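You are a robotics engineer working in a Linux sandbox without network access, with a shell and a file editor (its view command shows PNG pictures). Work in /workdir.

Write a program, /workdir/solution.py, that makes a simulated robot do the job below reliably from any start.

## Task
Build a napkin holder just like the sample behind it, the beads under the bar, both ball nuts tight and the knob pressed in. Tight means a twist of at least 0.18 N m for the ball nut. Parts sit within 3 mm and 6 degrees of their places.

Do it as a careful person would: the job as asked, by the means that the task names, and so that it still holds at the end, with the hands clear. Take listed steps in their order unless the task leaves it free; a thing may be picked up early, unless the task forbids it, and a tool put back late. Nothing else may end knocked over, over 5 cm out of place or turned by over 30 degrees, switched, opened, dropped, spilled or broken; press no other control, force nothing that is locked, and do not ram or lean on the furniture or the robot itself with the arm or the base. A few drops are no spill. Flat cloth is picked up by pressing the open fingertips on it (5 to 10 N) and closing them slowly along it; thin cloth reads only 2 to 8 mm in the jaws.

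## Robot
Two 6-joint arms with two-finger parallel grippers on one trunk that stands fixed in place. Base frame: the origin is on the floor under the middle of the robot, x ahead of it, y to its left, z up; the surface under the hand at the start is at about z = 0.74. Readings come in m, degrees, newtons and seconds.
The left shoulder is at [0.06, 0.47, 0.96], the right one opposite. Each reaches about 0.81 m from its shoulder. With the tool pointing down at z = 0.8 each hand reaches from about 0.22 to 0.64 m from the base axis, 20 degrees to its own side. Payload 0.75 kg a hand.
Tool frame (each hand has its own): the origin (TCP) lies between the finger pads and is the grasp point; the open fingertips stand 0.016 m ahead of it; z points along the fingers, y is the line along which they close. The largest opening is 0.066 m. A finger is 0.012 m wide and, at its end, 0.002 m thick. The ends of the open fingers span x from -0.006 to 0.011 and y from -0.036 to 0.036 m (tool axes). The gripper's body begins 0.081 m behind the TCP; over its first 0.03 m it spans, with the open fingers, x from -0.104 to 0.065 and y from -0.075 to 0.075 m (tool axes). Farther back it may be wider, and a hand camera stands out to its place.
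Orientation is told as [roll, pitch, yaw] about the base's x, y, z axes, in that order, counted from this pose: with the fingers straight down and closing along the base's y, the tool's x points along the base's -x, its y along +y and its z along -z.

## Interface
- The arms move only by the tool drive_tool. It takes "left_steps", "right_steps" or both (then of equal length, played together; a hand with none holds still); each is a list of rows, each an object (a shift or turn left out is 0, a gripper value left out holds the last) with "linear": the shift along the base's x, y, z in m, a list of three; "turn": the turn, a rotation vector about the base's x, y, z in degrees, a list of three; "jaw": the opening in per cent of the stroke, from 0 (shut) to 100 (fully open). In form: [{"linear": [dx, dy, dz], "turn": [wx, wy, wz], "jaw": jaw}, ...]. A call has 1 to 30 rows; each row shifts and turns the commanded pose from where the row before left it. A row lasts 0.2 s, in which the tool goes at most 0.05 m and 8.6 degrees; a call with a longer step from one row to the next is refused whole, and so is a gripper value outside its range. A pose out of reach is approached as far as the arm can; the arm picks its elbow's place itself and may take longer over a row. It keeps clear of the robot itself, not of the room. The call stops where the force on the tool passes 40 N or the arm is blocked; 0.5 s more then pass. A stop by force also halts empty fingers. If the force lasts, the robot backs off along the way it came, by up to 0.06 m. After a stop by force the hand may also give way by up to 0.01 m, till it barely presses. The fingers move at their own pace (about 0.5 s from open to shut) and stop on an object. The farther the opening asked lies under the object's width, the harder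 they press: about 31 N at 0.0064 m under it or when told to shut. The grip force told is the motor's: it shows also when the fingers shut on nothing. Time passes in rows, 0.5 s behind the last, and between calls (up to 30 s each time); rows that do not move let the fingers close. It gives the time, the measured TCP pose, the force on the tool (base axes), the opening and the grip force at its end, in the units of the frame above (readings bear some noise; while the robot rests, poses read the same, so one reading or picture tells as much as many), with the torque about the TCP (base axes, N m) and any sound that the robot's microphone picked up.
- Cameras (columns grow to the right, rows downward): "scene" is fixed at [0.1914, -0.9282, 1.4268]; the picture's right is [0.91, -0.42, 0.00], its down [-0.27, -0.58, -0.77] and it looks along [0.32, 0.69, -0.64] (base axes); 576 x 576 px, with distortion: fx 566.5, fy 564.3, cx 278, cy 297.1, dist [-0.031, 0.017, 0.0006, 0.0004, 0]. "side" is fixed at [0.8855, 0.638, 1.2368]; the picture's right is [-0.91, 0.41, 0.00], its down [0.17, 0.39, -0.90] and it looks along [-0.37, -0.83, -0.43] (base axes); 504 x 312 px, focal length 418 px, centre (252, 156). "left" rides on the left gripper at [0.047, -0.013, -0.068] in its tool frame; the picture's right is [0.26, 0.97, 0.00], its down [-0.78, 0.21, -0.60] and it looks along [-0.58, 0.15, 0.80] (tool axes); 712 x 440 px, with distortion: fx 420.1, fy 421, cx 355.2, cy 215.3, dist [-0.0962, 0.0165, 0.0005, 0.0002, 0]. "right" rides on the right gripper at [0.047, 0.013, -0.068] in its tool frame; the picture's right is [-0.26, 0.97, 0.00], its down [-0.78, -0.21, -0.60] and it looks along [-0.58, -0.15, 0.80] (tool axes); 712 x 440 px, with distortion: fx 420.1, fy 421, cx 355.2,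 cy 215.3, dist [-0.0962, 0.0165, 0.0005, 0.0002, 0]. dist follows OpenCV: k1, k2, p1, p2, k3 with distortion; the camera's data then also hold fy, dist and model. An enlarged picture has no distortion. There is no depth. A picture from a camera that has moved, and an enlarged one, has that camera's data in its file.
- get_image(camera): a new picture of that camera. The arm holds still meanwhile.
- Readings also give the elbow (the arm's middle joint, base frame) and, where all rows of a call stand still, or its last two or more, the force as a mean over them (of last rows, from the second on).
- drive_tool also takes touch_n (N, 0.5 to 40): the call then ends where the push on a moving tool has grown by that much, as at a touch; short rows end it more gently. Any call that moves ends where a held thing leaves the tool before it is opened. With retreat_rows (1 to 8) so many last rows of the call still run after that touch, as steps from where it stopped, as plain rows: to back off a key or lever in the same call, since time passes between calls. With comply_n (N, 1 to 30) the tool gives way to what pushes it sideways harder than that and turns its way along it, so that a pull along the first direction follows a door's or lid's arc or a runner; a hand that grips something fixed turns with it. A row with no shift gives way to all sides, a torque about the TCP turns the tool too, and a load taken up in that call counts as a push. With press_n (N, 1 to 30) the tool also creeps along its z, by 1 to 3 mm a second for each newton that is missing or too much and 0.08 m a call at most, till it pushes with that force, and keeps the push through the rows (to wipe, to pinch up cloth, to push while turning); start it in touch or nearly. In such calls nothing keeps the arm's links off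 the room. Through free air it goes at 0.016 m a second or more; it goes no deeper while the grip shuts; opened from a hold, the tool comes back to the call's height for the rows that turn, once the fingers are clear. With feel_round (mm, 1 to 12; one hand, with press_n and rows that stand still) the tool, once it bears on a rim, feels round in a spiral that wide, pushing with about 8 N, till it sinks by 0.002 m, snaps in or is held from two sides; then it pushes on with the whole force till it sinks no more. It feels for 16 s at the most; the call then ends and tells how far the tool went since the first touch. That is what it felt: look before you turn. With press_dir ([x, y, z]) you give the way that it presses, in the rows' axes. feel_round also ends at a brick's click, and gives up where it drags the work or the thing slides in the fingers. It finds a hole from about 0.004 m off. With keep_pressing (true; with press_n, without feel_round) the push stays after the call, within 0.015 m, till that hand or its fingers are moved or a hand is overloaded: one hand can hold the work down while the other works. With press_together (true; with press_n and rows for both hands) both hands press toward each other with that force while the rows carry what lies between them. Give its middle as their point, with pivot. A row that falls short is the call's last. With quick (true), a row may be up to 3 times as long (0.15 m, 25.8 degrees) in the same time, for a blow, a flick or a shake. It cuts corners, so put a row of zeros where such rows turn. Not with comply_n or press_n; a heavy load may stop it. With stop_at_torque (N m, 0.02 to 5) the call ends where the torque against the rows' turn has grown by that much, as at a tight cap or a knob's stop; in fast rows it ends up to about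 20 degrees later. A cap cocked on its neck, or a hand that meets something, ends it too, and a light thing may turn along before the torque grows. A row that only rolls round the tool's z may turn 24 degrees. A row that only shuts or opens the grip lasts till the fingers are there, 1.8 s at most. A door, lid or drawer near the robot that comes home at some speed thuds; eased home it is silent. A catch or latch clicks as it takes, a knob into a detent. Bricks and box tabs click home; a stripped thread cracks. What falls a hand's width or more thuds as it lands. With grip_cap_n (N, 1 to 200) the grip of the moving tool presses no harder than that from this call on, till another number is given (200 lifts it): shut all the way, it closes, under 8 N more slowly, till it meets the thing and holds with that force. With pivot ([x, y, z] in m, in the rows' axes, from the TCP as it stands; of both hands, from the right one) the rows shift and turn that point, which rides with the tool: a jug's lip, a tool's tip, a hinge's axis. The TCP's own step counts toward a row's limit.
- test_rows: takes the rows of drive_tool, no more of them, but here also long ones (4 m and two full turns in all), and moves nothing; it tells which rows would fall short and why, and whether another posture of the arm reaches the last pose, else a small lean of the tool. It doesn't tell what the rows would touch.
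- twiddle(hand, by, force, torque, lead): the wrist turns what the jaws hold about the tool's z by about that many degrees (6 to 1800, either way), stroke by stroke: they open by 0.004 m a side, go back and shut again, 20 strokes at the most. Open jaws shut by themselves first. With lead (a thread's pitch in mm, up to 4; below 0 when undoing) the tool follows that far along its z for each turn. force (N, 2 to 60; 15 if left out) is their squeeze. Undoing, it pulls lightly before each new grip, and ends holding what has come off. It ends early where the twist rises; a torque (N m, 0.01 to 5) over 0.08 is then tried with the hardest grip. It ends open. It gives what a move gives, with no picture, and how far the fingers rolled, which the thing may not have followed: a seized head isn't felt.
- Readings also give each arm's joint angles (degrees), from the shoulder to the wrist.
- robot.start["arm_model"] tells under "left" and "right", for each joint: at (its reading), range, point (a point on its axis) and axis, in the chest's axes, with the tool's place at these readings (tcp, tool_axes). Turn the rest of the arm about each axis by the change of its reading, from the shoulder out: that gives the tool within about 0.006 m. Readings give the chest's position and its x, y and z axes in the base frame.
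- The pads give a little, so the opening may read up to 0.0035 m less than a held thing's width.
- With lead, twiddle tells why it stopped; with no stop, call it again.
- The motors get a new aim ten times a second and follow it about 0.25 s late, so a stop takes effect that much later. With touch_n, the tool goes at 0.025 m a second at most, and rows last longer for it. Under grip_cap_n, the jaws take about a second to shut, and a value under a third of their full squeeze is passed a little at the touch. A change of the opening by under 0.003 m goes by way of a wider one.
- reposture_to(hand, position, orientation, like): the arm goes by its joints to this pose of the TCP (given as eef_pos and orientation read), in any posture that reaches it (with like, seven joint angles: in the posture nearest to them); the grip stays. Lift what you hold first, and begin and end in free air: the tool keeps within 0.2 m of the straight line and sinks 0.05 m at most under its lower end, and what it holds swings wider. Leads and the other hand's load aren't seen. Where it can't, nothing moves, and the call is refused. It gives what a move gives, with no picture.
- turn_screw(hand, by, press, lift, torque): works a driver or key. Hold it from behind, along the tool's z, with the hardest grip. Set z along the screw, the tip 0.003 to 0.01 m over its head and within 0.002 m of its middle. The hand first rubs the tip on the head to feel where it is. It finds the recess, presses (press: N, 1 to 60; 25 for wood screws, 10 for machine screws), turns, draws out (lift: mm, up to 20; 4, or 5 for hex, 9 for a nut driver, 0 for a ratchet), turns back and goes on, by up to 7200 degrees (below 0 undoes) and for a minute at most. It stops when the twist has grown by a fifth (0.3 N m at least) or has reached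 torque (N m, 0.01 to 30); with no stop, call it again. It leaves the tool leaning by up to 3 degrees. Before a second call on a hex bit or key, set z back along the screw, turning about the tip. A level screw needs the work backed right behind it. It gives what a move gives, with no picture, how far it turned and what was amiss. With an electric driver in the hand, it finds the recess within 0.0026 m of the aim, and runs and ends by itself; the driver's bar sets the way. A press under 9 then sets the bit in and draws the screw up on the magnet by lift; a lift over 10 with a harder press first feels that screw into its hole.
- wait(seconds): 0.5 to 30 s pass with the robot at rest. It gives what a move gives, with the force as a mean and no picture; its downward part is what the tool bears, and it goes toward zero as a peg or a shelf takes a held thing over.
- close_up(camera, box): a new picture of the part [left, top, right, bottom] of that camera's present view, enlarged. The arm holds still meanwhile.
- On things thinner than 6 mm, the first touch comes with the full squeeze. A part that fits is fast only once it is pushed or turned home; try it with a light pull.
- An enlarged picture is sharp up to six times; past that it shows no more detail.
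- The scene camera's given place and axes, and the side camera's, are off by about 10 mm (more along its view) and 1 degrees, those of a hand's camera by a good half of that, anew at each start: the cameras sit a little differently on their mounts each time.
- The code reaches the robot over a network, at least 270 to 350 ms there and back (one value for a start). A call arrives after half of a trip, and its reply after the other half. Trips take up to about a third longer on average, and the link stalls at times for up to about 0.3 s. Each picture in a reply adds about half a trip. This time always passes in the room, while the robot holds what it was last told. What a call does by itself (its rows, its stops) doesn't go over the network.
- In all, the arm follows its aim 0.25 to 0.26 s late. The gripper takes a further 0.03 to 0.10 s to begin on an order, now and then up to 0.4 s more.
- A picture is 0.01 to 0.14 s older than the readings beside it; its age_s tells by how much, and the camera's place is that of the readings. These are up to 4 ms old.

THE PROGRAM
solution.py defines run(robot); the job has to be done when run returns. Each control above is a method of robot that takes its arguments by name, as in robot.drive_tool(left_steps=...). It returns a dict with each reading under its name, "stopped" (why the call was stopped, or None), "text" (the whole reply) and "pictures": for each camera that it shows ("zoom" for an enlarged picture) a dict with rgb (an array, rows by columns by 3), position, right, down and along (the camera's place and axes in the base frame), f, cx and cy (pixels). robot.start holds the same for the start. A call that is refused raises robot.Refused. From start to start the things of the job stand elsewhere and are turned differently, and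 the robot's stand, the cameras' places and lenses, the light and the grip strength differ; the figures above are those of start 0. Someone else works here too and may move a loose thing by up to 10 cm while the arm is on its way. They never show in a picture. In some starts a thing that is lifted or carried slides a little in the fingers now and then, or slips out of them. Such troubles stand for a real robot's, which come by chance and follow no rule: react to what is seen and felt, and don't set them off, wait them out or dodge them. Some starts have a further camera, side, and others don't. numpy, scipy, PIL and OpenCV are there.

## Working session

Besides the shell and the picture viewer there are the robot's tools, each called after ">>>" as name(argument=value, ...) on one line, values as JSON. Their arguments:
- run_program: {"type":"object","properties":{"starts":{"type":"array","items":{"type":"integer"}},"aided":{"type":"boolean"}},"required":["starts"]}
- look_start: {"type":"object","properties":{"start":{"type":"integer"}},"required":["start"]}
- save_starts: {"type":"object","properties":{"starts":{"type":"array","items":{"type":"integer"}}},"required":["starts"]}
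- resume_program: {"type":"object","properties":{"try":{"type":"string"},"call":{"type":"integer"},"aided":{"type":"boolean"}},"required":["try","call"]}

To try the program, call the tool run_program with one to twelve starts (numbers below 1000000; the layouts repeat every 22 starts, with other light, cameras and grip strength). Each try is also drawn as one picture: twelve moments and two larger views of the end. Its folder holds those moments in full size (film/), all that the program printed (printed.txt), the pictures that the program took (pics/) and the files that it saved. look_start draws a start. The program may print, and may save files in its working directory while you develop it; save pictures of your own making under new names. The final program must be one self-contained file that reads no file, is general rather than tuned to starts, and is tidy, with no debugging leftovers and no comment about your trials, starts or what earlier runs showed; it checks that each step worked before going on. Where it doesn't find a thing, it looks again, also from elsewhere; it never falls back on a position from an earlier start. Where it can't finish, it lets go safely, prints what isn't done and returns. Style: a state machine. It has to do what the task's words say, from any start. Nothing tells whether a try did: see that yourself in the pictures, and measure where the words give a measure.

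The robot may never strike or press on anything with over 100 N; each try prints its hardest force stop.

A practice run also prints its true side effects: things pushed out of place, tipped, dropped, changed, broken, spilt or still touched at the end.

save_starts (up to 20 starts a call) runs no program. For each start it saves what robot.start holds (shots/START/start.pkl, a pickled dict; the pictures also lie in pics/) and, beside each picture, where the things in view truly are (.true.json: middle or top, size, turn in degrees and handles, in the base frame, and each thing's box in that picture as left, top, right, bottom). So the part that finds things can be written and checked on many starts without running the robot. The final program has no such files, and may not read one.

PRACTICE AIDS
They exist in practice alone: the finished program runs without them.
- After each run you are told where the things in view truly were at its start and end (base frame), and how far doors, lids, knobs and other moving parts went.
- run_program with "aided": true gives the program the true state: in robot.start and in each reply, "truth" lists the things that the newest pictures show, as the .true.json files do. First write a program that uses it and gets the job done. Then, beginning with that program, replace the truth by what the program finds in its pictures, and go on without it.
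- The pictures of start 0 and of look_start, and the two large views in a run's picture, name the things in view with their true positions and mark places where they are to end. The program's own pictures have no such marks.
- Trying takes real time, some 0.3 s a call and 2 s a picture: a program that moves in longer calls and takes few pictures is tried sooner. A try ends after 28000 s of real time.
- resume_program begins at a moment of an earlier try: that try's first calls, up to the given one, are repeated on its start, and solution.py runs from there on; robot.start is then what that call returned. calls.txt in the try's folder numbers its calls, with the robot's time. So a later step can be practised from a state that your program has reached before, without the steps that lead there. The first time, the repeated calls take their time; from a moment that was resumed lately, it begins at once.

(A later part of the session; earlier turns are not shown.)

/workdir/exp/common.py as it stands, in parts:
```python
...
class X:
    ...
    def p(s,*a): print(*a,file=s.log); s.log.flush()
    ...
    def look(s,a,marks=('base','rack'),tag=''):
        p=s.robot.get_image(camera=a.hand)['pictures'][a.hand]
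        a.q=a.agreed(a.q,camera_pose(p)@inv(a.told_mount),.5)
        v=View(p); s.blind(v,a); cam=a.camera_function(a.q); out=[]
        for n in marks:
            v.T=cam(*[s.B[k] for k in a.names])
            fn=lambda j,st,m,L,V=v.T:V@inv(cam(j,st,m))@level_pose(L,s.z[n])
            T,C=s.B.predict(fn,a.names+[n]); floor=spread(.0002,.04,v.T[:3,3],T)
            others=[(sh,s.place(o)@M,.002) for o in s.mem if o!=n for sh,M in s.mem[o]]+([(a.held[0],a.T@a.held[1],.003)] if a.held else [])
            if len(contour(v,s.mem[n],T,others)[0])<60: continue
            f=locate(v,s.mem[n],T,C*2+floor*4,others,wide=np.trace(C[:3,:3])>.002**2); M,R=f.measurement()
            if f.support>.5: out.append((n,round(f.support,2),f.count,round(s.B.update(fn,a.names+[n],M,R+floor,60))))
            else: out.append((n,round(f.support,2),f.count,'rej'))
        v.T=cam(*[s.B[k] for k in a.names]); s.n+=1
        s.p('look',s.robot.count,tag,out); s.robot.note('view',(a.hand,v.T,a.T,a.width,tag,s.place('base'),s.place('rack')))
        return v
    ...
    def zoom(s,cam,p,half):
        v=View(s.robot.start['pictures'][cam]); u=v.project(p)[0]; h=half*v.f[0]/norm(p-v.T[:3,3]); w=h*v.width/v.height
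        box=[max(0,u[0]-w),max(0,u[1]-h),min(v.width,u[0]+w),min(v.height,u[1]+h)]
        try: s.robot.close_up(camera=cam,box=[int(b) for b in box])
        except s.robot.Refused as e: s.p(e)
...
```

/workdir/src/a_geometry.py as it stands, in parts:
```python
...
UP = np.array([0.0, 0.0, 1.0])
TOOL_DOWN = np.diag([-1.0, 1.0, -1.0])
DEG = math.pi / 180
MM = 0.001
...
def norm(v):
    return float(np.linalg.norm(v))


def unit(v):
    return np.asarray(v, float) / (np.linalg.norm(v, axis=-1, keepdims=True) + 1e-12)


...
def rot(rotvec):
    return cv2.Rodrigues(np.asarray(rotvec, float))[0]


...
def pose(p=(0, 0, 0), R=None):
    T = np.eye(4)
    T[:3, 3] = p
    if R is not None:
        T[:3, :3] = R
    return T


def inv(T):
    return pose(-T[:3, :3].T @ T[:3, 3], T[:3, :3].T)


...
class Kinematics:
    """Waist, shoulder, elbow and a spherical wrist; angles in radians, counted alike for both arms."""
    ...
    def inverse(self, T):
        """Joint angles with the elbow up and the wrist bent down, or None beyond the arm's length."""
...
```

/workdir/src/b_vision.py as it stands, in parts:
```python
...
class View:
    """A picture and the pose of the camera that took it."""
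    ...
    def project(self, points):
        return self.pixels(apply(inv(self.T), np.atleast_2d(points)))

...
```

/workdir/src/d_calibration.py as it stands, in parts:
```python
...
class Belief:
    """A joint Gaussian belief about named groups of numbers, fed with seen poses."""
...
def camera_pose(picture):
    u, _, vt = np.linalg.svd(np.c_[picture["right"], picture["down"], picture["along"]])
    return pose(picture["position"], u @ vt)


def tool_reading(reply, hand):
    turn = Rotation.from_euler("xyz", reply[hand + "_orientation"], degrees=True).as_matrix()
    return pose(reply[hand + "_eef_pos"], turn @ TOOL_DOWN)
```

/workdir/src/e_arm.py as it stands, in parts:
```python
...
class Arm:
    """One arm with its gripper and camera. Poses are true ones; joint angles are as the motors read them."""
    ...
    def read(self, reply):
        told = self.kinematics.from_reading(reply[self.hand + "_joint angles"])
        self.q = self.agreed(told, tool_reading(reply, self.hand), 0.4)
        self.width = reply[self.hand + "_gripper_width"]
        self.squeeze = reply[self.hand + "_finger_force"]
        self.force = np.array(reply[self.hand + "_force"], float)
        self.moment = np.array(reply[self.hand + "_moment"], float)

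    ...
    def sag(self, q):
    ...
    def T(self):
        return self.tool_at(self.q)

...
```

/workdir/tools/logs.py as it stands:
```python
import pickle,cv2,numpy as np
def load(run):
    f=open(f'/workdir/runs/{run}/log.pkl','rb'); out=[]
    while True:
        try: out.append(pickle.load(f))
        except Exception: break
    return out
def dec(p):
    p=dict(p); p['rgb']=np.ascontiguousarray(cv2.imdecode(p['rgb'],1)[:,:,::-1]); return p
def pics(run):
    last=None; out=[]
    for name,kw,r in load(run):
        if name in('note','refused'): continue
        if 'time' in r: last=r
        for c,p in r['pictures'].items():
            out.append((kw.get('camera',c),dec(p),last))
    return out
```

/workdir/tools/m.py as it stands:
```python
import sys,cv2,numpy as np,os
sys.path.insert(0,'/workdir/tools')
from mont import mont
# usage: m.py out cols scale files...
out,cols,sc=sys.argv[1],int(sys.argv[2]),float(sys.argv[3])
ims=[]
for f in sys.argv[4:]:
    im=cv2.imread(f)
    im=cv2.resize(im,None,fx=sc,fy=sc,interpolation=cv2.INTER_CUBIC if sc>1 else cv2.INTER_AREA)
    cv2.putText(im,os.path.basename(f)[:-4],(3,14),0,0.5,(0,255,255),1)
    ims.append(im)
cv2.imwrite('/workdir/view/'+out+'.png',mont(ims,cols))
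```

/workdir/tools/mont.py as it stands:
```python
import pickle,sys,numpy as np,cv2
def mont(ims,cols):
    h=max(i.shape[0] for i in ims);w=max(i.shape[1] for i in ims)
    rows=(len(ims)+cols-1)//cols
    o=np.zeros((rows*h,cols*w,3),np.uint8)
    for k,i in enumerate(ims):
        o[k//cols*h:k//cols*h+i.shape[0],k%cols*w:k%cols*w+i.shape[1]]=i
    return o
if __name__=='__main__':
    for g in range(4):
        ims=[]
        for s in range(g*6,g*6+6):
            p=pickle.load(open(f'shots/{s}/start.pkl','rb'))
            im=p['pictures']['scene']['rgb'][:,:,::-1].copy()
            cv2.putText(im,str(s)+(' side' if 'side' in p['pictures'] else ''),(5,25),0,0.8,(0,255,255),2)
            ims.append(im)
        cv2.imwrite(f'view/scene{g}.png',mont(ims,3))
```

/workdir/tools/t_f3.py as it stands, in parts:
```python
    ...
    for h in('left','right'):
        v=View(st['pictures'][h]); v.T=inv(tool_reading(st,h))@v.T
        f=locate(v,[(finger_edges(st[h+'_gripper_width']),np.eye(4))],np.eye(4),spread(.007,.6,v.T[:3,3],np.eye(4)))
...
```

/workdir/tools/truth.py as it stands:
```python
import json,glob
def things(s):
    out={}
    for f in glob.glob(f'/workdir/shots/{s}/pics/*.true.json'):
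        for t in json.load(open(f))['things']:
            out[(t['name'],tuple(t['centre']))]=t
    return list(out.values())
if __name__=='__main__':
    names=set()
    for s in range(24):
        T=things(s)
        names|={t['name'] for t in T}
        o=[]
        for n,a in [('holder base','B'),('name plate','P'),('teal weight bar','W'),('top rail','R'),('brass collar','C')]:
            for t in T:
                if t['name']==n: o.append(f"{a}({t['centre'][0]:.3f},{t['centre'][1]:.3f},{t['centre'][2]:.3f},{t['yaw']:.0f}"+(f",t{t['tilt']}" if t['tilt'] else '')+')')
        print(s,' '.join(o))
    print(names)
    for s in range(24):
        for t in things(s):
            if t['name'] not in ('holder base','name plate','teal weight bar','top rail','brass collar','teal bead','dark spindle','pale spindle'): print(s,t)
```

View /workdir/view/a.png

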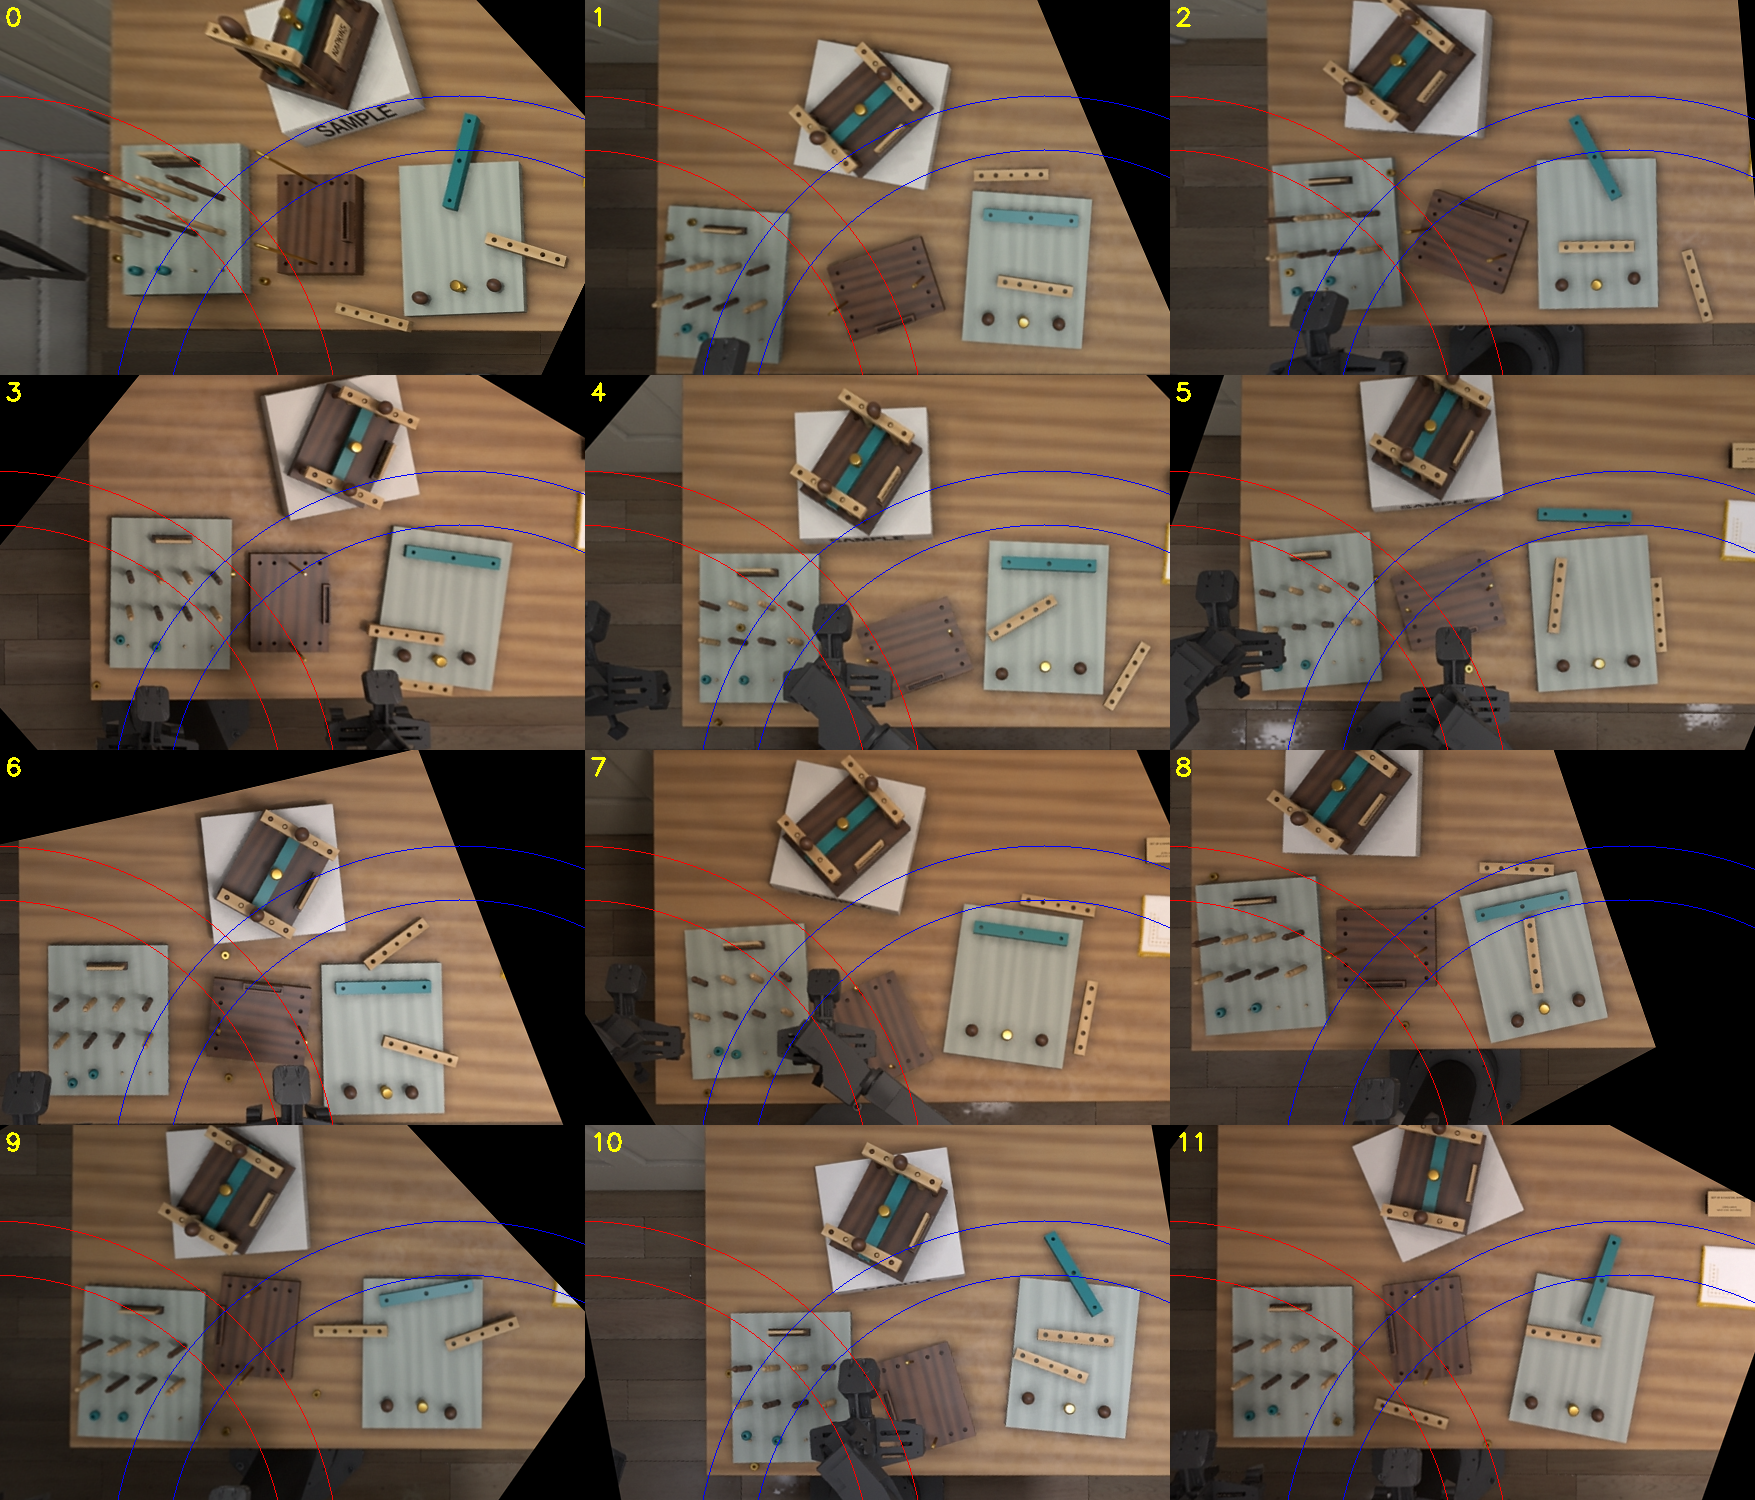

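View /workdir/view/b.png

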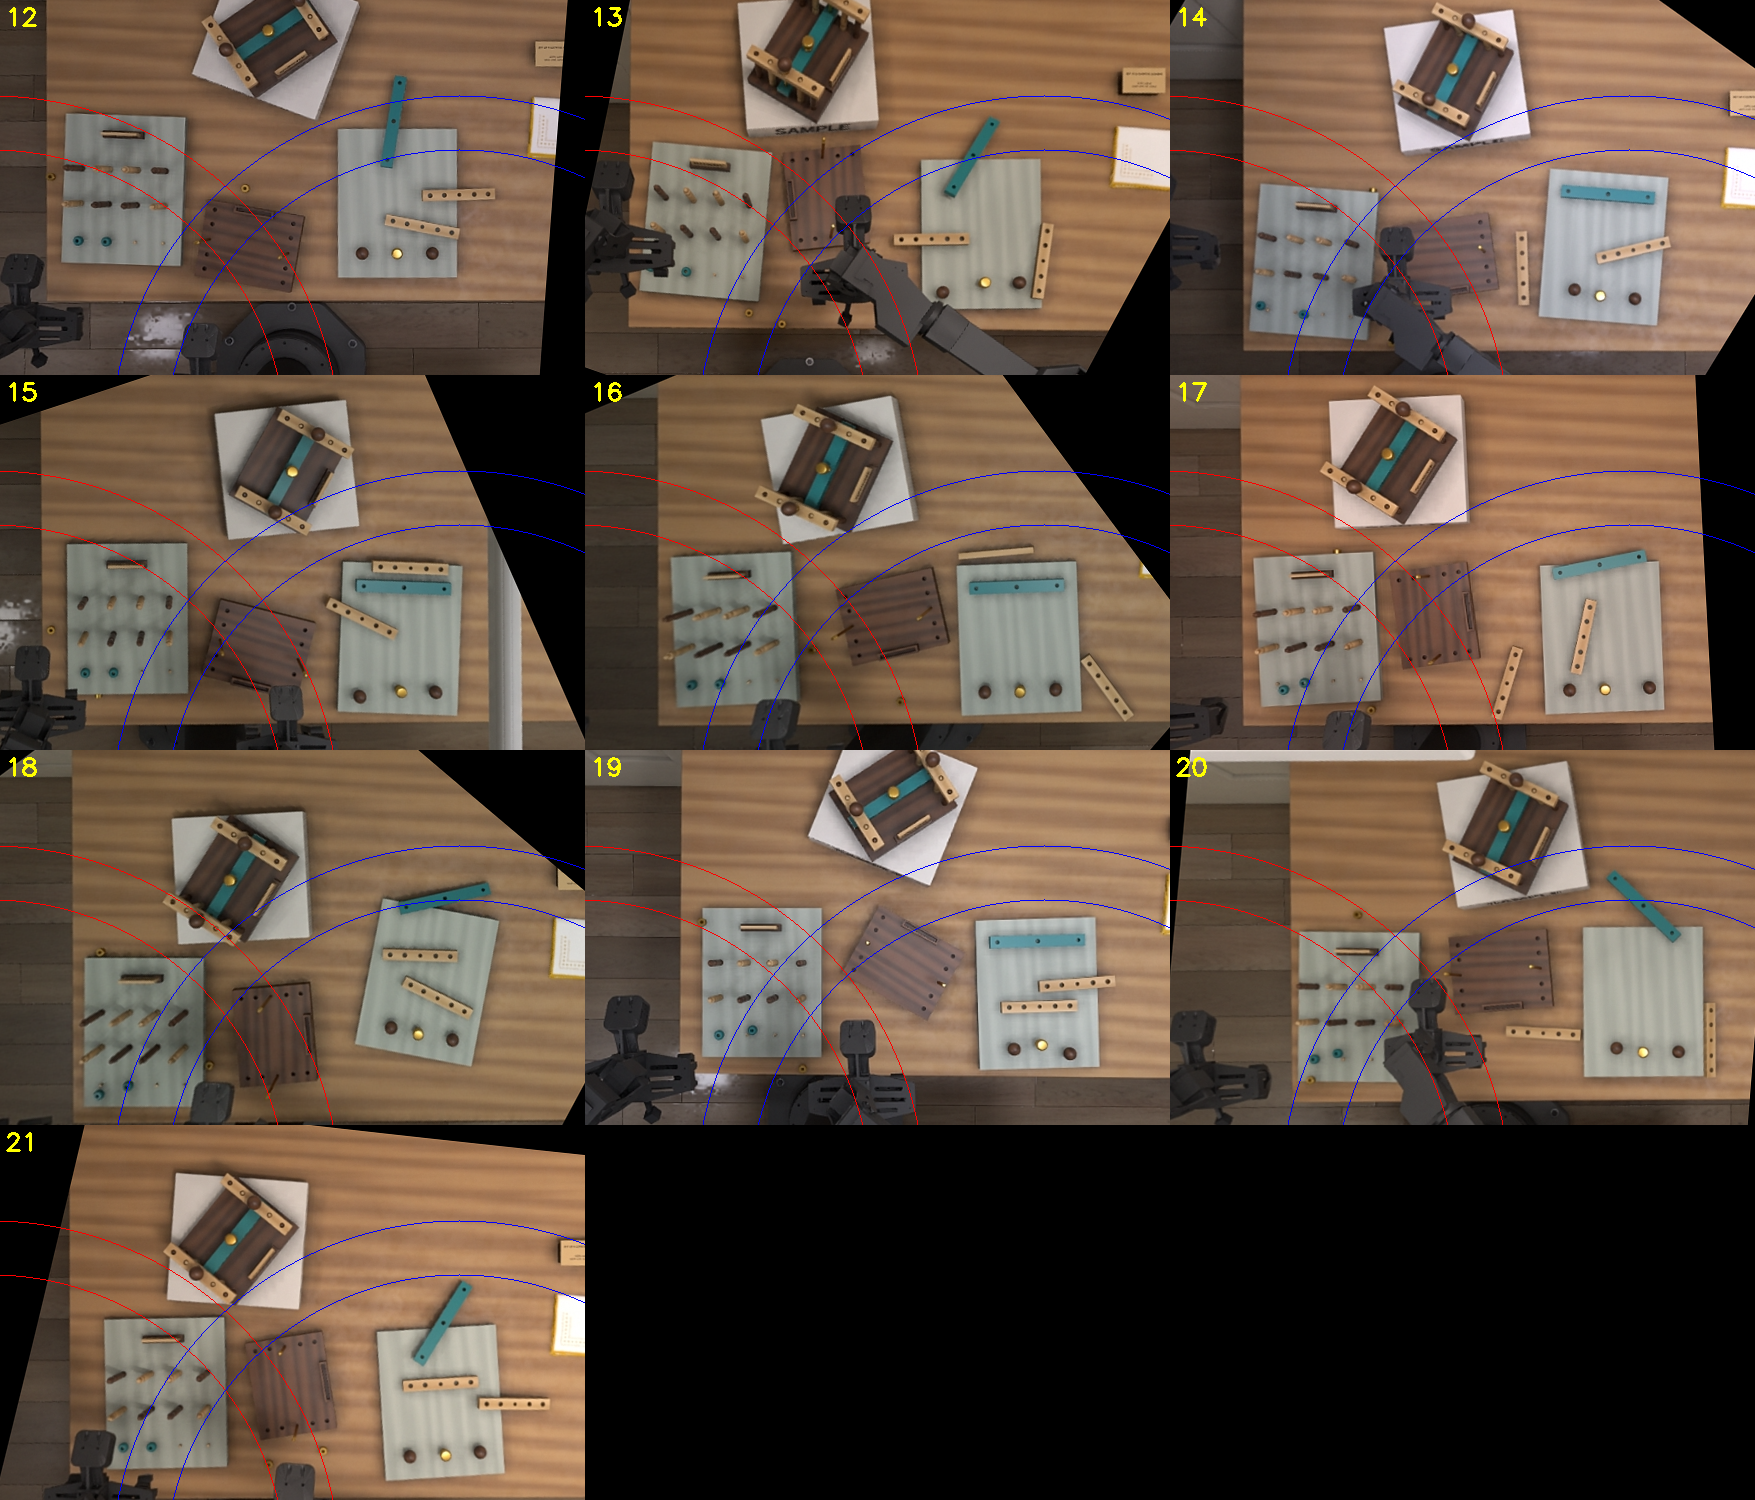

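```bash
cd /workdir/runs/012_start50/pics; python3 ../../../tools/m.py p 3 0.8 046_zoom.png 050_zoom.png 081_zoom.png 085_zoom.png 116_zoom.png 119_zoom.png 142_zoom.png 146_zoom.png 173_zoom.png 181_zoom.png 182_zoom.png 183_zoom.png; cat 046_zoom.json; cat /workdir/tools/t_sp.py
```

```text
{"position": [0.2257, 0.0734, 0.981], "right": [0.7354, 0.6744, -0.0658], "down": [0.3419, -0.2855, 0.8953], "along": [0.585, -0.6809, -0.4406], "f": 2001.0, "cx": 352.2, "cy": -631.9, "age_s": 0.024}from lib import *
from truth import things
def spindle(g):
    R,r=g['R'],g['r']
    prof=[(R-.001,0),(R,.0015),(R,g['a']),(g['n'],g['b']),(R,g['c']),(g['Rm'],.030),(R,g['d']),(g['n'],g['e']),(R,g['f']),(R,g['h']-.0015),(R-.001,g['h'])]
    s=Shape().round(prof).round([(r,g['h']),(r,g['t']-.001),(r-.001,g['t'])])
    s.circle((0,0,g['h']),R-.0007,n=16).circle((0,0,g['t']),r-.0007,n=12).circle((0,0,0.0003),R-.0004,facing=-1,n=16)
    return s.post(g['n'],0,g['h']).post(R-.0005,g['c'],g['d']).post(R-.0005,0,g['a']).post(R-.0005,g['f'],g['h']).post(r-.0003,g['h'],g['t'])
G=dict(R=.0065,r=.0037,a=.006,b=.010,c=.016,d=.044,e=.050,f=.054,h=.060,t=.070,n=.005,Rm=.0065,x1=-.030,x2=.040,y1=.028,y2=.084,tx=.150,ty=.120)
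def make(g,_):
    sp=spindle(g)
    return [(Shape().box((-g['tx'],-g['ty'],-.016),(g['tx'],g['ty'],0),bottom=False,step=.004),np.eye(4))]+[(sp,pose((x,k*y,0))) for x in (g['x1'],g['x2']) for y in (g['y1'],g['y2']) for k in (-1,1)]
def tray_truth(s):
    T=[t for t in things(s) if 'spindle' in t['name']]
    c=np.mean([t['centre'] for t in T],0); P=np.array([t['centre'] for t in T])[:,:2]-c[:2]
    u=np.linalg.svd(P)[2][1]; u=u*np.sign(u[0]); R=rot_z(math.atan2(u[1],u[0]))
    return pose(vec(c[0],c[1],.756)-R[:,0]*.005,R)
if __name__=='__main__':
    data=[]
    for s in (0,1,6,8):
        T=tray_truth(s)
        for c,p,r in pics(f'005_start{s}')[31:47:2]:
            v=View(p); v.blind=darkmask(v)
            f=locate(v,make(G,0),T,spread(.008,2.5,v.T[:3,3],T)); print('%.2f'%f.support,end=' ')
            if f.support>.5: data.append([v,f.T,spread(.02,3),(),0])
    T=tray_truth(0)
    for n in ('003','007'):
        v=rawview(f'/workdir/runs/003_start0/pics/{n}_zoom')
        f=locate(v,make(G,0),T,spread(.012,1.2,v.T[:3,3],T)); print('%.2f'%f.support,end=' ')
        data.append([v,f.T,spread(.02,3),(),0])
    G=fit_params(make,G,[k for k in G if k not in('tx','ty')],data,iters=5)
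    cv2.imwrite('/workdir/view/a.png',mont([draw(d[0],make(G,0),d[1],sc=2)[:900,:1150] for d in data[-2:-1]+data[:1]],1))
```

View /workdir/view/p.png

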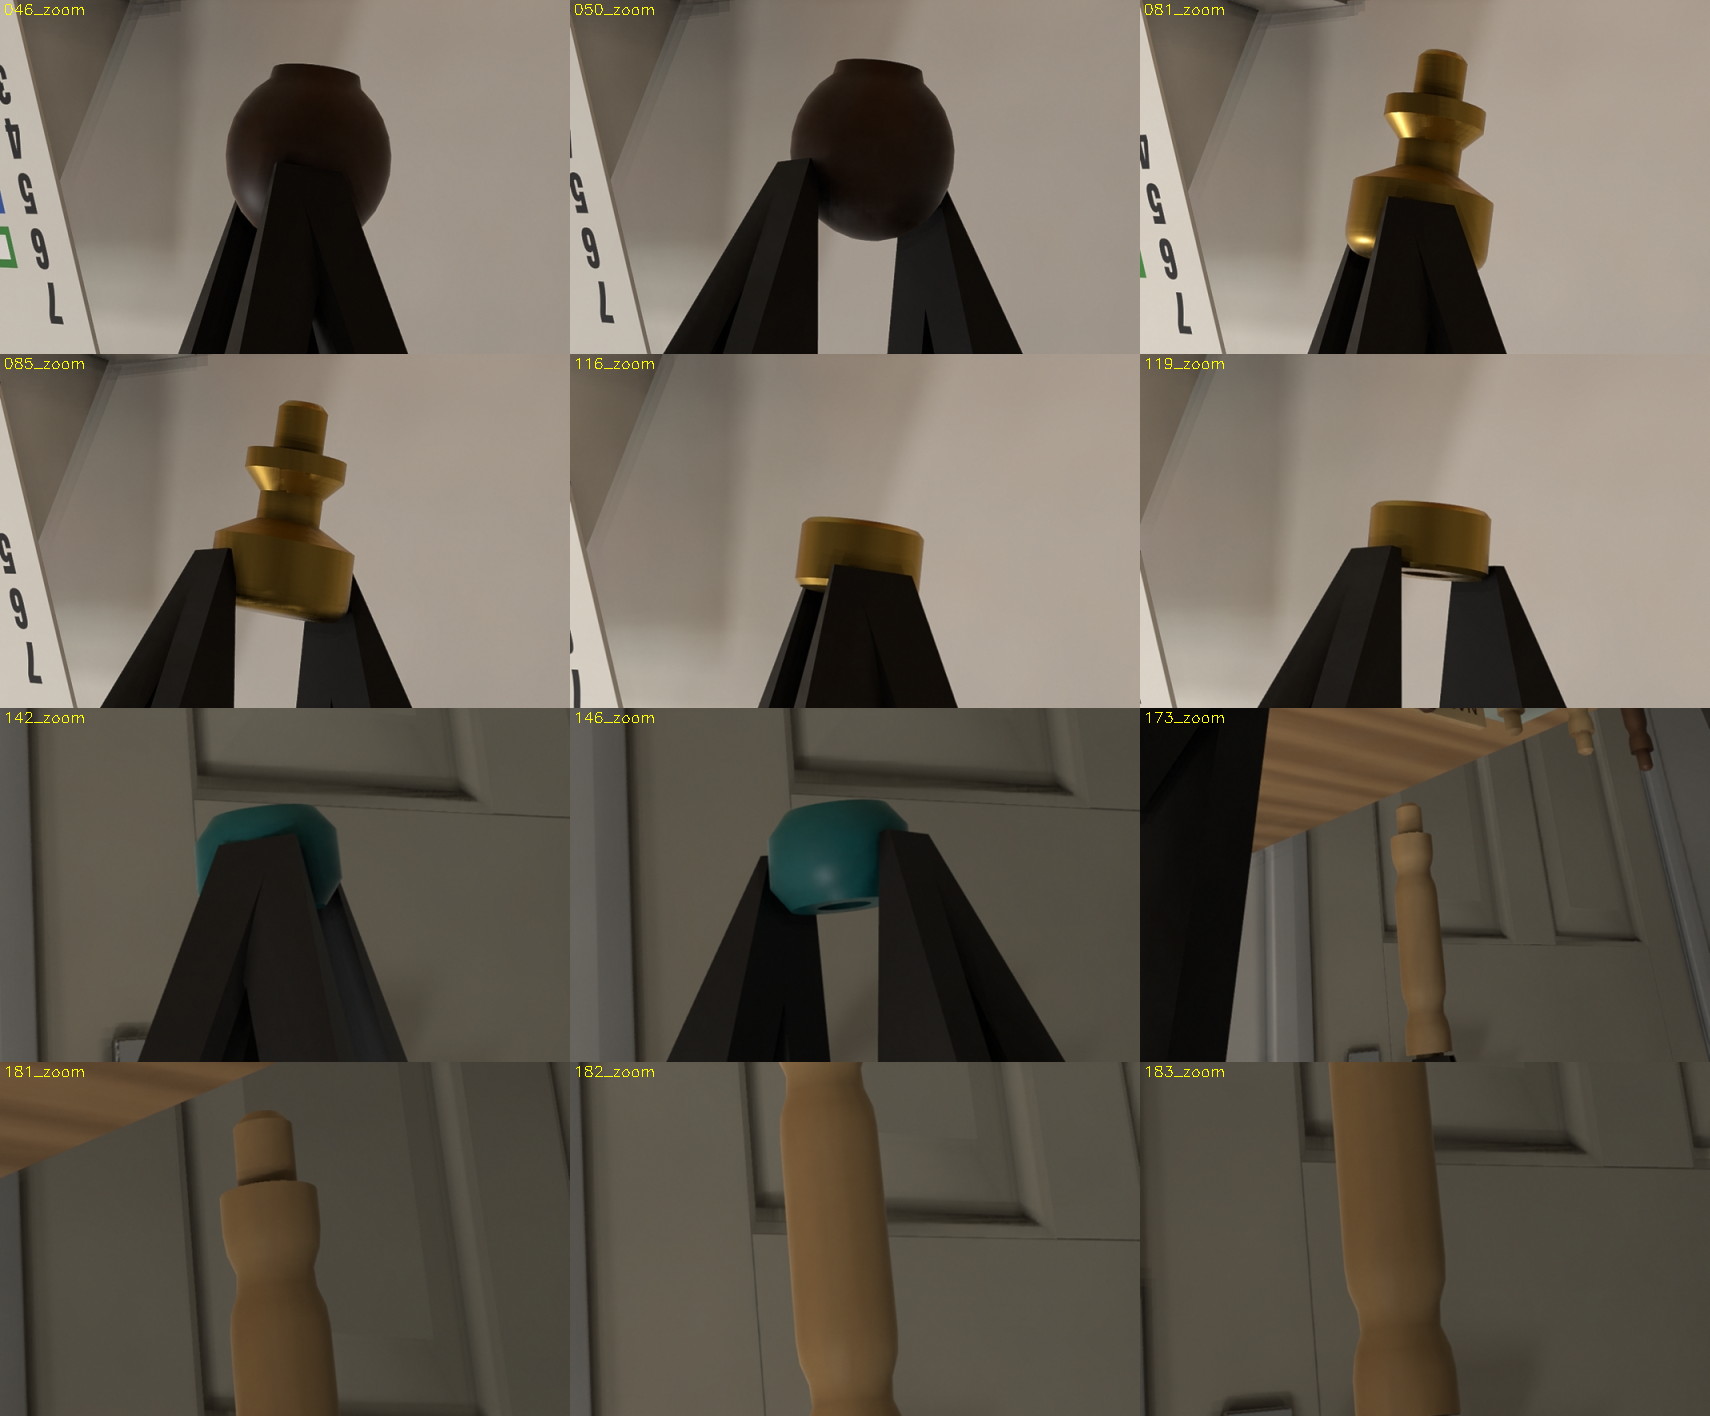

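```bash
cd /workdir/tools; cat > t_prof.py <<'E'
from lib import *
L=load('012_start50'); out=[]; cur=None; n=0; lastz=None; lastv=None
items=[]
for name,kw,r in L:
    if name=='get_image': told=camera_pose(r['pictures'][kw['camera']])
    if name=='note' and kw=='view': lastv=r
    if name=='close_up': items.append([r['pictures']['zoom'],lastv[1]@inv(told),cur])
    if name=='note' and kw=='show': cur=r[2]; items[-1][2]=cur
print(len(items))
def rect(p,corr,P,r0,z0,z1,sc):
    v=View(dec(p)); v.T=corr@v.T
    ax=P[:3,2]; e=unit(np.cross(ax,v.T[:3,3]-P[:3,3]))
    X,Z=np.meshgrid(np.arange(-r0,r0,1/sc),np.arange(z1,z0,-1/sc))
    W=P[:3,3]+X.reshape(-1,1)*e*MM+Z.reshape(-1,1)*ax*MM
    px=v.project(W).reshape(*X.shape,2).astype(np.float32)
    im=cv2.remap(v.rgb[:,:,::-1].copy(),px[...,0],px[...,1],cv2.INTER_CUBIC); im=(255*(im/255.)**.55).astype(np.uint8)
    for x in range(-r0,r0):
        for z in range(z0,z1):
            c=(int((x+r0)*sc),int((z1-z)*sc)); im[c[1]-1:c[1]+1,c[0]-1:c[0]+1]=(0,0,255) if x%5==0 or z%5==0 else (255,255,255)
    for z in range(z0,z1):
        if z%5==0: cv2.putText(im,str(z),(0,int((z1-z)*sc)),0,.45,(0,255,255),1)
    el=math.degrees(math.asin(unit(v.T[:3,3]-P[:3,3])@ax)); cv2.putText(im,'el %.1f'%el,(50,15),0,.5,(0,255,255),1)
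    return im
if __name__=='__main__':
    ims=[rect(*items[0],15,-18,16,14),rect(*items[2],15,-10,24,14),rect(*items[4],15,-17,17,14),rect(*items[7],15,-17,17,14)]
    ims+=[rect(*items[i],15,z,z+34,14) for i,z in((10,-46),(11,-22),(12,8))]+[rect(*items[3],15,-10,24,14)]
    cv2.imwrite('/workdir/view/p.png',mont(ims,4))
E
python3 t_prof.py
```

```text
15
```

View /workdir/view/p.png

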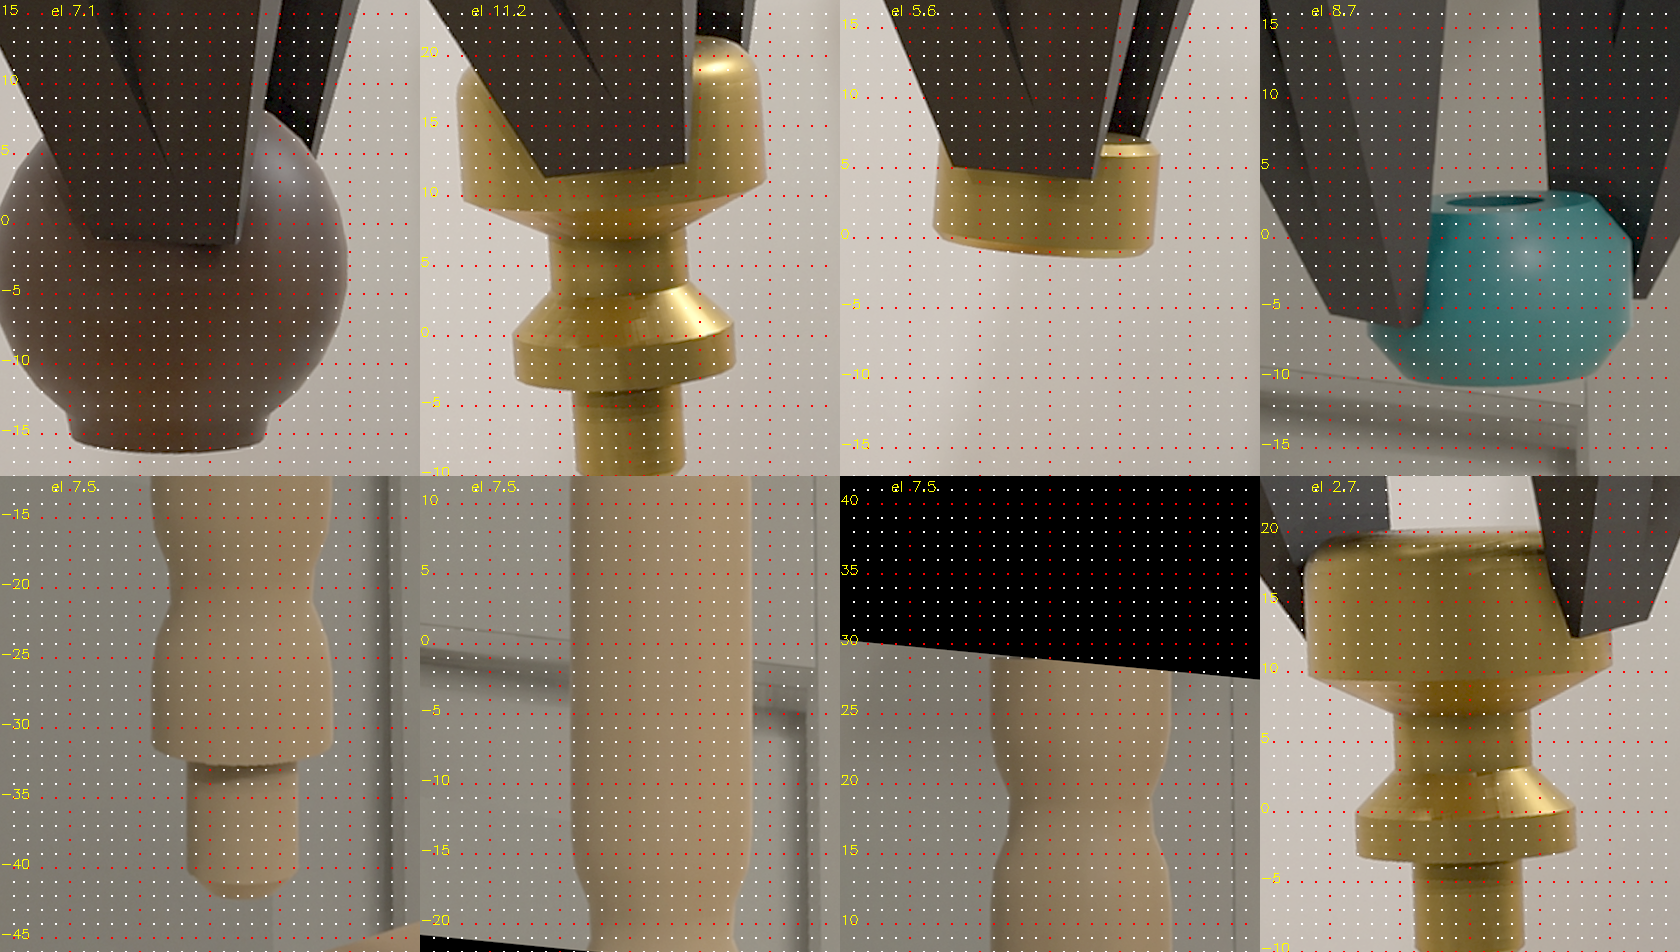

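```bash
cd /workdir/tools; cat > t_roll.py <<'E'
from lib import *
L=load('012_start28'); n=0
st=L[0][2]; K=Kinematics(st['arm_model']['right'],st['chest position']); print(K.upper,K.fore,K.hand,K.crank/DEG,K.low/DEG,K.high/DEG)
for name,kw,r in L:
    if name=='drive_tool' and 'right_steps' in kw:
        rows=kw['right_steps']; t=sum(np.array(x.get('turn',[0,0,0]),float) for x in rows)
        if norm(t)>130 and norm(rows[0].get('turn',[0]))>15:
            n+=1
            if n<11: print(unit(t),'%.0f'%norm(t),np.array(r['right_eef_pos'])*1e3,tool_reading(r,'right')[:3,2],r['right_joint angles'],r['right_force'])
E
python3 t_roll.py; grep -n "twiddle" -r ../exp | head; cat ../runs/011_start50/out.txt | tail -25 | cut -c1-400
```

```text
0.3058423450080122 0.30008592102929454 0.19975720262358504 11.221275315950086 [-175. -104.    2. -175. -105. -175.] [175.  70. 178. 175. 126. 175.]
[ 0.008  0.014 -1.   ] 140 [ 398.9 -144.   874.4] [ 0.012  0.023 -1.   ] [43.7, 27.8, 0.0, 86.6, 0.5, 64.3, 0.2] [2.6, 0.8, 7.9]
[ 0.008  0.014 -1.   ] 140 [ 396.4 -146.8  869.2] [-0.     0.012 -1.   ] [43.7, 28.1, 0.0, 87.1, 0.6, 64.4, 50.3] [-1.4, -1.4, -1.2]
[-0.008 -0.014  1.   ] 280 [ 398.3 -146.5  871. ] [-0.006 -0.025 -1.   ] [44.1, 29.2, 0.0, 84.8, -0.9, 67.2, -175.2] [-0.3, 0.4, 0.3]
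[ 0.008  0.014 -1.   ] 140 [ 396.6 -142.7  870.4] [-0.033  0.014 -0.999] [43.4, 29.3, 0.0, 84.8, 2.0, 66.7, -38.5] [1.5, 0.6, 0.0]
[ 0.008  0.014 -1.   ] 140 [ 398.1 -146.1  867.4] [ 0.017 -0.002 -1.   ] [44.1, 28.4, 0.0, 87.0, -0.9, 64.0, 104.2] [2.6, 1.2, -0.1]
[-0.008 -0.014  1.   ] 280 [ 398.1 -147.5  871.2] [-0.008 -0.031 -0.999] [44.1, 29.3, 0.0, 84.7, -1.1, 67.5, -174.9] [-1.0, -0.5, 0.3]
[ 0.008  0.014 -1.   ] 140 [ 395.5 -142.8  867.5] [-0.032  0.009 -0.999] [43.6, 29.5, 0.0, 85.1, 1.8, 66.5, -38.4] [4.0, 3.2, 0.8]
[ 0.008  0.014 -1.   ] 140 [ 398.4 -146.6  864.6] [ 0.01 -0.   -1.  ] [43.9, 28.6, 0.0, 87.1, -0.4, 63.8, 103.5] [1.7, 0.9, -1.8]
[-0.008 -0.014  1.   ] 280 [ 399.2 -146.5  867.4] [-0.003 -0.027 -1.   ] [44.1, 29.5, 0.0, 85.0, -1.1, 66.6, -175.2] [3.1, 3.2, 0.7]
[ 0.008  0.014 -1.   ] 140 [ 396.2 -142.7  868. ] [-0.035  0.011 -0.999] [43.5, 29.5, 0.0, 84.9, 1.9, 66.7, -38.3] [2.5, 1.8, 0.4]
../exp/e3.py:30:            r=robot.twiddle(hand='right',by=1800,lead=1.0,torque=.25); R.read(r); R.lose_aim(); rep('twiddle t=%.0f'%r['time'],r); x.look(R,tag='tw')
look 85 preplace [('base', 0.98, 210, 43)]
inhand 0.94 165 [ 0.2  -0.02  0.18  0.25  0.03  0.04]
settle 3 calls [-0.67 -0.89 -3.32  0.05  0.15 -0.4 ]
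look 90 above [('base', 0.98, 207, 24)]
down [-0.04  0.7  77.86] F [0.1 1.  6.6] w 23.5  [] 
look 92 down [('base', 0.99, 210, 15)]
down [ 0.25  1.22 37.98] F [1.7 0.4 5. ] w 23.5  [] 
down [-0.12  1.26  7.53] F [2.2 1.  3.2] w 23.5  [] 
down [-0.39  1.07 -1.15] F [1.9 1.5 2.2] w 23.5  [] 
look 96 down [('base', 0.95, 164, 9)]
grip w 39.3 f 0.0 F [-0.1 -1.9  1.2]  
line [-3.54 -4.24 -9.4  -1.11  0.96 -0.1 ] F [ 0.   0.9 -1.6] w 39.3  
look 99 after [('base', 0.89, 343, 19), ('rack', 0.96, 202, 61)]
travel [-1.97 -1.01 -0.22 -0.13 -0.12  0.09]  t=167
look 101 prepick []
find knob 0.63 27 [ 2.54 -1.97 -0.06  0.05  0.01 -0.  ]
settle 0 calls [ 0.68  0.13  0.14 -0.06 -0.14 -0.09]
at [ 0.42  0.96  0.31 -0.03  0.01 -0.14]
grip w 20.3 f 20.6 F [ 1.6 -0.9  2.9]  
look 106 gripped []
line [ 1.19  1.46  1.57 -0.05  0.13 -0.12] F [ 0.6 -1.4 -3.9] w 20.3  
line [-0.51  0.8   0.72  0.29 -0.04  0.35] F [ 0.  -0.4 -2.8] w 20.3  
look 109 lifted []
inhand 0.38 22 [ 0.11 -0.08  0.02 -0.32 -0.84 -0.  ]
travel [-0.43 -1.88  0.81 -0.25  0.1  -0.02]  t=181
```

```bash
cd /workdir/runs; grep -h -B6 -A4 twiddle 011_*/out.txt | cut -c1-520 | head -40; cd ../tools; python3 - <<'E'
from lib import *
import pickle
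# how does the tracked command orientation relate to the reading (sag) ?
for run in ('012_start28','012_start50'):
    L=load(run); st=L[0][2]; B=Belief()
    class Rb: start=st
    for h in ('right',):
        a=Arm(Rb,B,h); R=TOOL_DOWN.copy(); p=np.array(st[h+'_eef_pos']); n=0
        for name,kw,r in L:
            if name=='drive_tool' and h+'_steps' in kw:
                for x in kw[h+'_steps']:
                    R=rot(np.array(x.get('turn',[0,0,0]),float)*DEG)@R; p=p+np.array(x.get('linear',[0,0,0]))
                a.read(r); n+=1
                qc=a.kinematics.inverse(pose(p+UP*.009,R))
                if r['stopped']: print('STOP',r['stopped'][:60]); break
                if n%3==0 and n<50: print(n,(a.q-qc)/DEG,a.sag(a.q)/DEG,a.q/DEG)
E
```

```text
settle 3 calls [ 0.52  0.42  0.21 -0.15  0.18 -0.29]
look 30 above [('base', 0.96, 200, 1)]
down [ 0.91  1.42 16.48] F [0.7 0.2 6.7] w 23.5  [] 
down [ 2.4   2.9  15.18] F [2.1 0.6 7. ] w 23.5  [] 
down [ 3.73  4.18 13.32] F [3.6 1.9 7. ] w 23.5  [] 
look 34 down [('base', 0.97, 207, 2)]
twiddle t=125 [-0.09  1.75  6.77] F [ 0.8  1.1 -0.1] w 57.4  ['fingers rolled: 424.0', 'strokes: 8'] {'fingers rolled': 424.0, 'strokes': 8}
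look 36 tw [('base', 0.94, 133, 9)]
time: 124.6
left_eef_pos: [0.3281, 0.4027, 1.0283]
left_orientation: [0.3, -0.2, 0.1]
--
right_joint angles: [43.0, 29.4, 0.0, 84.7, 1.7, 68.3, 148.4]
right_elbow: [0.2054, -0.3321, 1.1925]
chest position: [-0.0002, 0.0, 0.96]
chest axes: [[1.0, 0.0, 0.0], [0.0, 1.0, 0.0], [0.0, 0.0, 1.0]]
fingers rolled: 424.0
strokes: 8
twiddle t=206 [  3.27   1.25 -14.22] F [-0.5 -0.6  1.5] w 66.2  ['fingers rolled: 541.0', 'strokes: 5'] {'fingers rolled': 541.0, 'strokes': 5}
look 38 tw [('base', 0.72, 96, 69)]
twiddle t=276 [  4.11   0.45 -40.24] F [0.5 0.4 3.8] w 14.9 the grip shut on nothing ['fingers rolled: 2.0', 'strokes: 2', 'stopped: the grip shut on nothing'] {'fingers rolled': 2.0, 'strokes': 2}
look 40 tw [('base', 0.48, 63, 'rej')]
twiddle t=318 [  2.86  -0.51 -41.38] F [-1.  -1.6  0.3] w 10.9 the grip shut on nothing ['fingers rolled: 160.0', 'strokes: 3', 'stopped: the grip shut on nothing'] {'fingers rolled': 160.0, 'strokes': 3}
look 42 tw [('base', 0.1, 115, 'rej')]
grip w 49.4 f 0.0 F [-0.6 -1.   0.7]  
line [-0.18 -2.32 -3.74 -0.78  0.28  0.04] F [-0.7 -1.3 -2.4] w 49.4  
look 45 after [('base', 0.24, 171, 'rej')]
3 [-0.363  0.558  0.588  0.222  0.097 -1.027] [ 0.     1.076  0.763  0.104 -0.033  0.   ] [ 67.716  31.385  72.041 -12.633  80.861  62.34 ]
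6 [-0.361 -0.113 -0.385 -0.001  0.377 -0.695] [ 0.     0.656  0.488 -0.002 -0.    -0.   ] [ 46.303  12.02  130.023   0.745  37.997  -0.014]
9 [-0.319  1.189  0.32   0.052  0.478 -0.593] [ 0.     0.663  0.474 -0.003 -0.006 -0.   ] [ 46.517  13.272 129.903   0.877  37.623   0.33 ]
12 [-0.439  0.624 -0.965  0.033  0.96  -1.019] [ 0.     1.009  0.729 -0.002  0.001  0.   ] [  43.428   27.397   86.099    0.22    66.305 -139.572]
15 [-0.183  0.651 -0.686 -0.067  1.031 -0.547] [ 0.     1.01   0.727 -0.001 -0.001 -0.   ] [  43.792   27.605   85.999    0.117   66.576 -138.991]
18 [-0.081  0.035 -1.001 -0.141  1.287 -0.536] [ 0.     1.011  0.726 -0.     0.004  0.   ] [  43.886   27.705   86.355    0.046   65.444 -138.993]
STOP stopped in row 5 (right hand): the held thing left the tool;
3 [-0.363  0.761  0.457  0.194  0.151 -0.771] [ 0.     1.09   0.77   0.103 -0.029 -0.   ] [ 67.507  32.194  68.825 -12.421  82.756  61.915]
6 [-0.413  0.073 -0.192  0.116  0.354 -0.749] [ 0.     0.651  0.518 -0.003 -0.007  0.   ] [ 46.38   10.299 128.708   0.726  41.891   0.191]
9 [-0.29   0.241 -0.436  0.023  0.657 -0.816] [ 0.     0.68   0.453 -0.003 -0.006  0.   ] [ 46.082  15.492 129.513   1.209  35.753   0.085]
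12 [-0.148  1.271  0.619 -0.141  0.219 -0.255] [ 0.     0.625  0.595 -0.006 -0.001  0.   ] [ 46.194   4.893 126.526   1.201  48.775   0.536]
15 [-0.228  0.086 -0.047 -0.134  0.15  -0.421] [ 0.     0.66   0.487 -0.005 -0.006  0.   ] [ 46.423  12.383 129.613   1.49   38.757   0.542]
18 [-0.245  0.183 -0.005  0.021  0.689 -0.58 ] [ 0.     0.668  0.497 -0.006 -0.011  0.   ] [ 46.103  12.506 128.416   1.598  40.513   0.138]
21 [-0.076  1.102  0.71   0.008  0.307 -0.146] [ 0.     0.621  0.616 -0.007 -0.008  0.   ] [ 46.259   3.672 125.111   1.411  52.267   0.809]
24 [-0.16  -0.304 -0.014  0.396  0.346 -0.906] [ 0.     0.551  0.46  -0.005 -0.002 -0.   ] [ 35.404   5.893 138.612   1.708  35.754  -0.435]
27 [-0.004 -0.235  0.128  0.301  0.169 -0.471] [ 0.     0.571  0.403 -0.004 -0.002 -0.   ] [ 35.341   9.9   139.519   1.788  30.878  -0.427]
30 [-0.224  0.763  0.546  0.016  0.505 -0.833] [ 0.     1.122  0.792 -0.012 -0.004 -0.   ] [45.304 33.829 57.172  1.389 89.601 12.941]
33 [-0.223 -0.261  0.152  0.053  0.673 -0.588] [ 0.     0.547  0.456 -0.006 -0.006 -0.   ] [ 34.992   5.794 139.007   2.086  35.959  -0.798]
36 [-0.115 -1.43  -0.183 -0.052  0.711 -0.111] [ 0.     0.574  0.429 -0.005  0.005  0.   ] [ 35.113   8.91  138.515   2.218  31.872  -0.59 ]
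39 [ 0.698  0.559  0.823 -0.087  0.544 -0.208] [ 0.     0.454  0.788 -0.009 -0.004 -0.   ] [ 14.422 -15.116 111.116   1.081  84.48   14.522]
42 [-0.177  0.402  0.282  0.072  0.207 -0.69 ] [ 0.     1.17   0.69  -0.008 -0.005  0.   ] [63.185 46.097 73.333  1.182 61.265  0.502]
45 [-0.207  0.294  0.346  0.066  0.35  -0.605] [ 0.     1.184  0.682 -0.008 -0.006 -0.   ] [63.111 48.512 72.01   1.188 60.272  0.519]
48 [-0.126  1.995  0.893 -0.063  0.201 -0.195] [ 0.     1.165  0.729 -0.008 -0.008  0.   ] [63.297 42.504 70.376  1.102 68.212  0.993]
```

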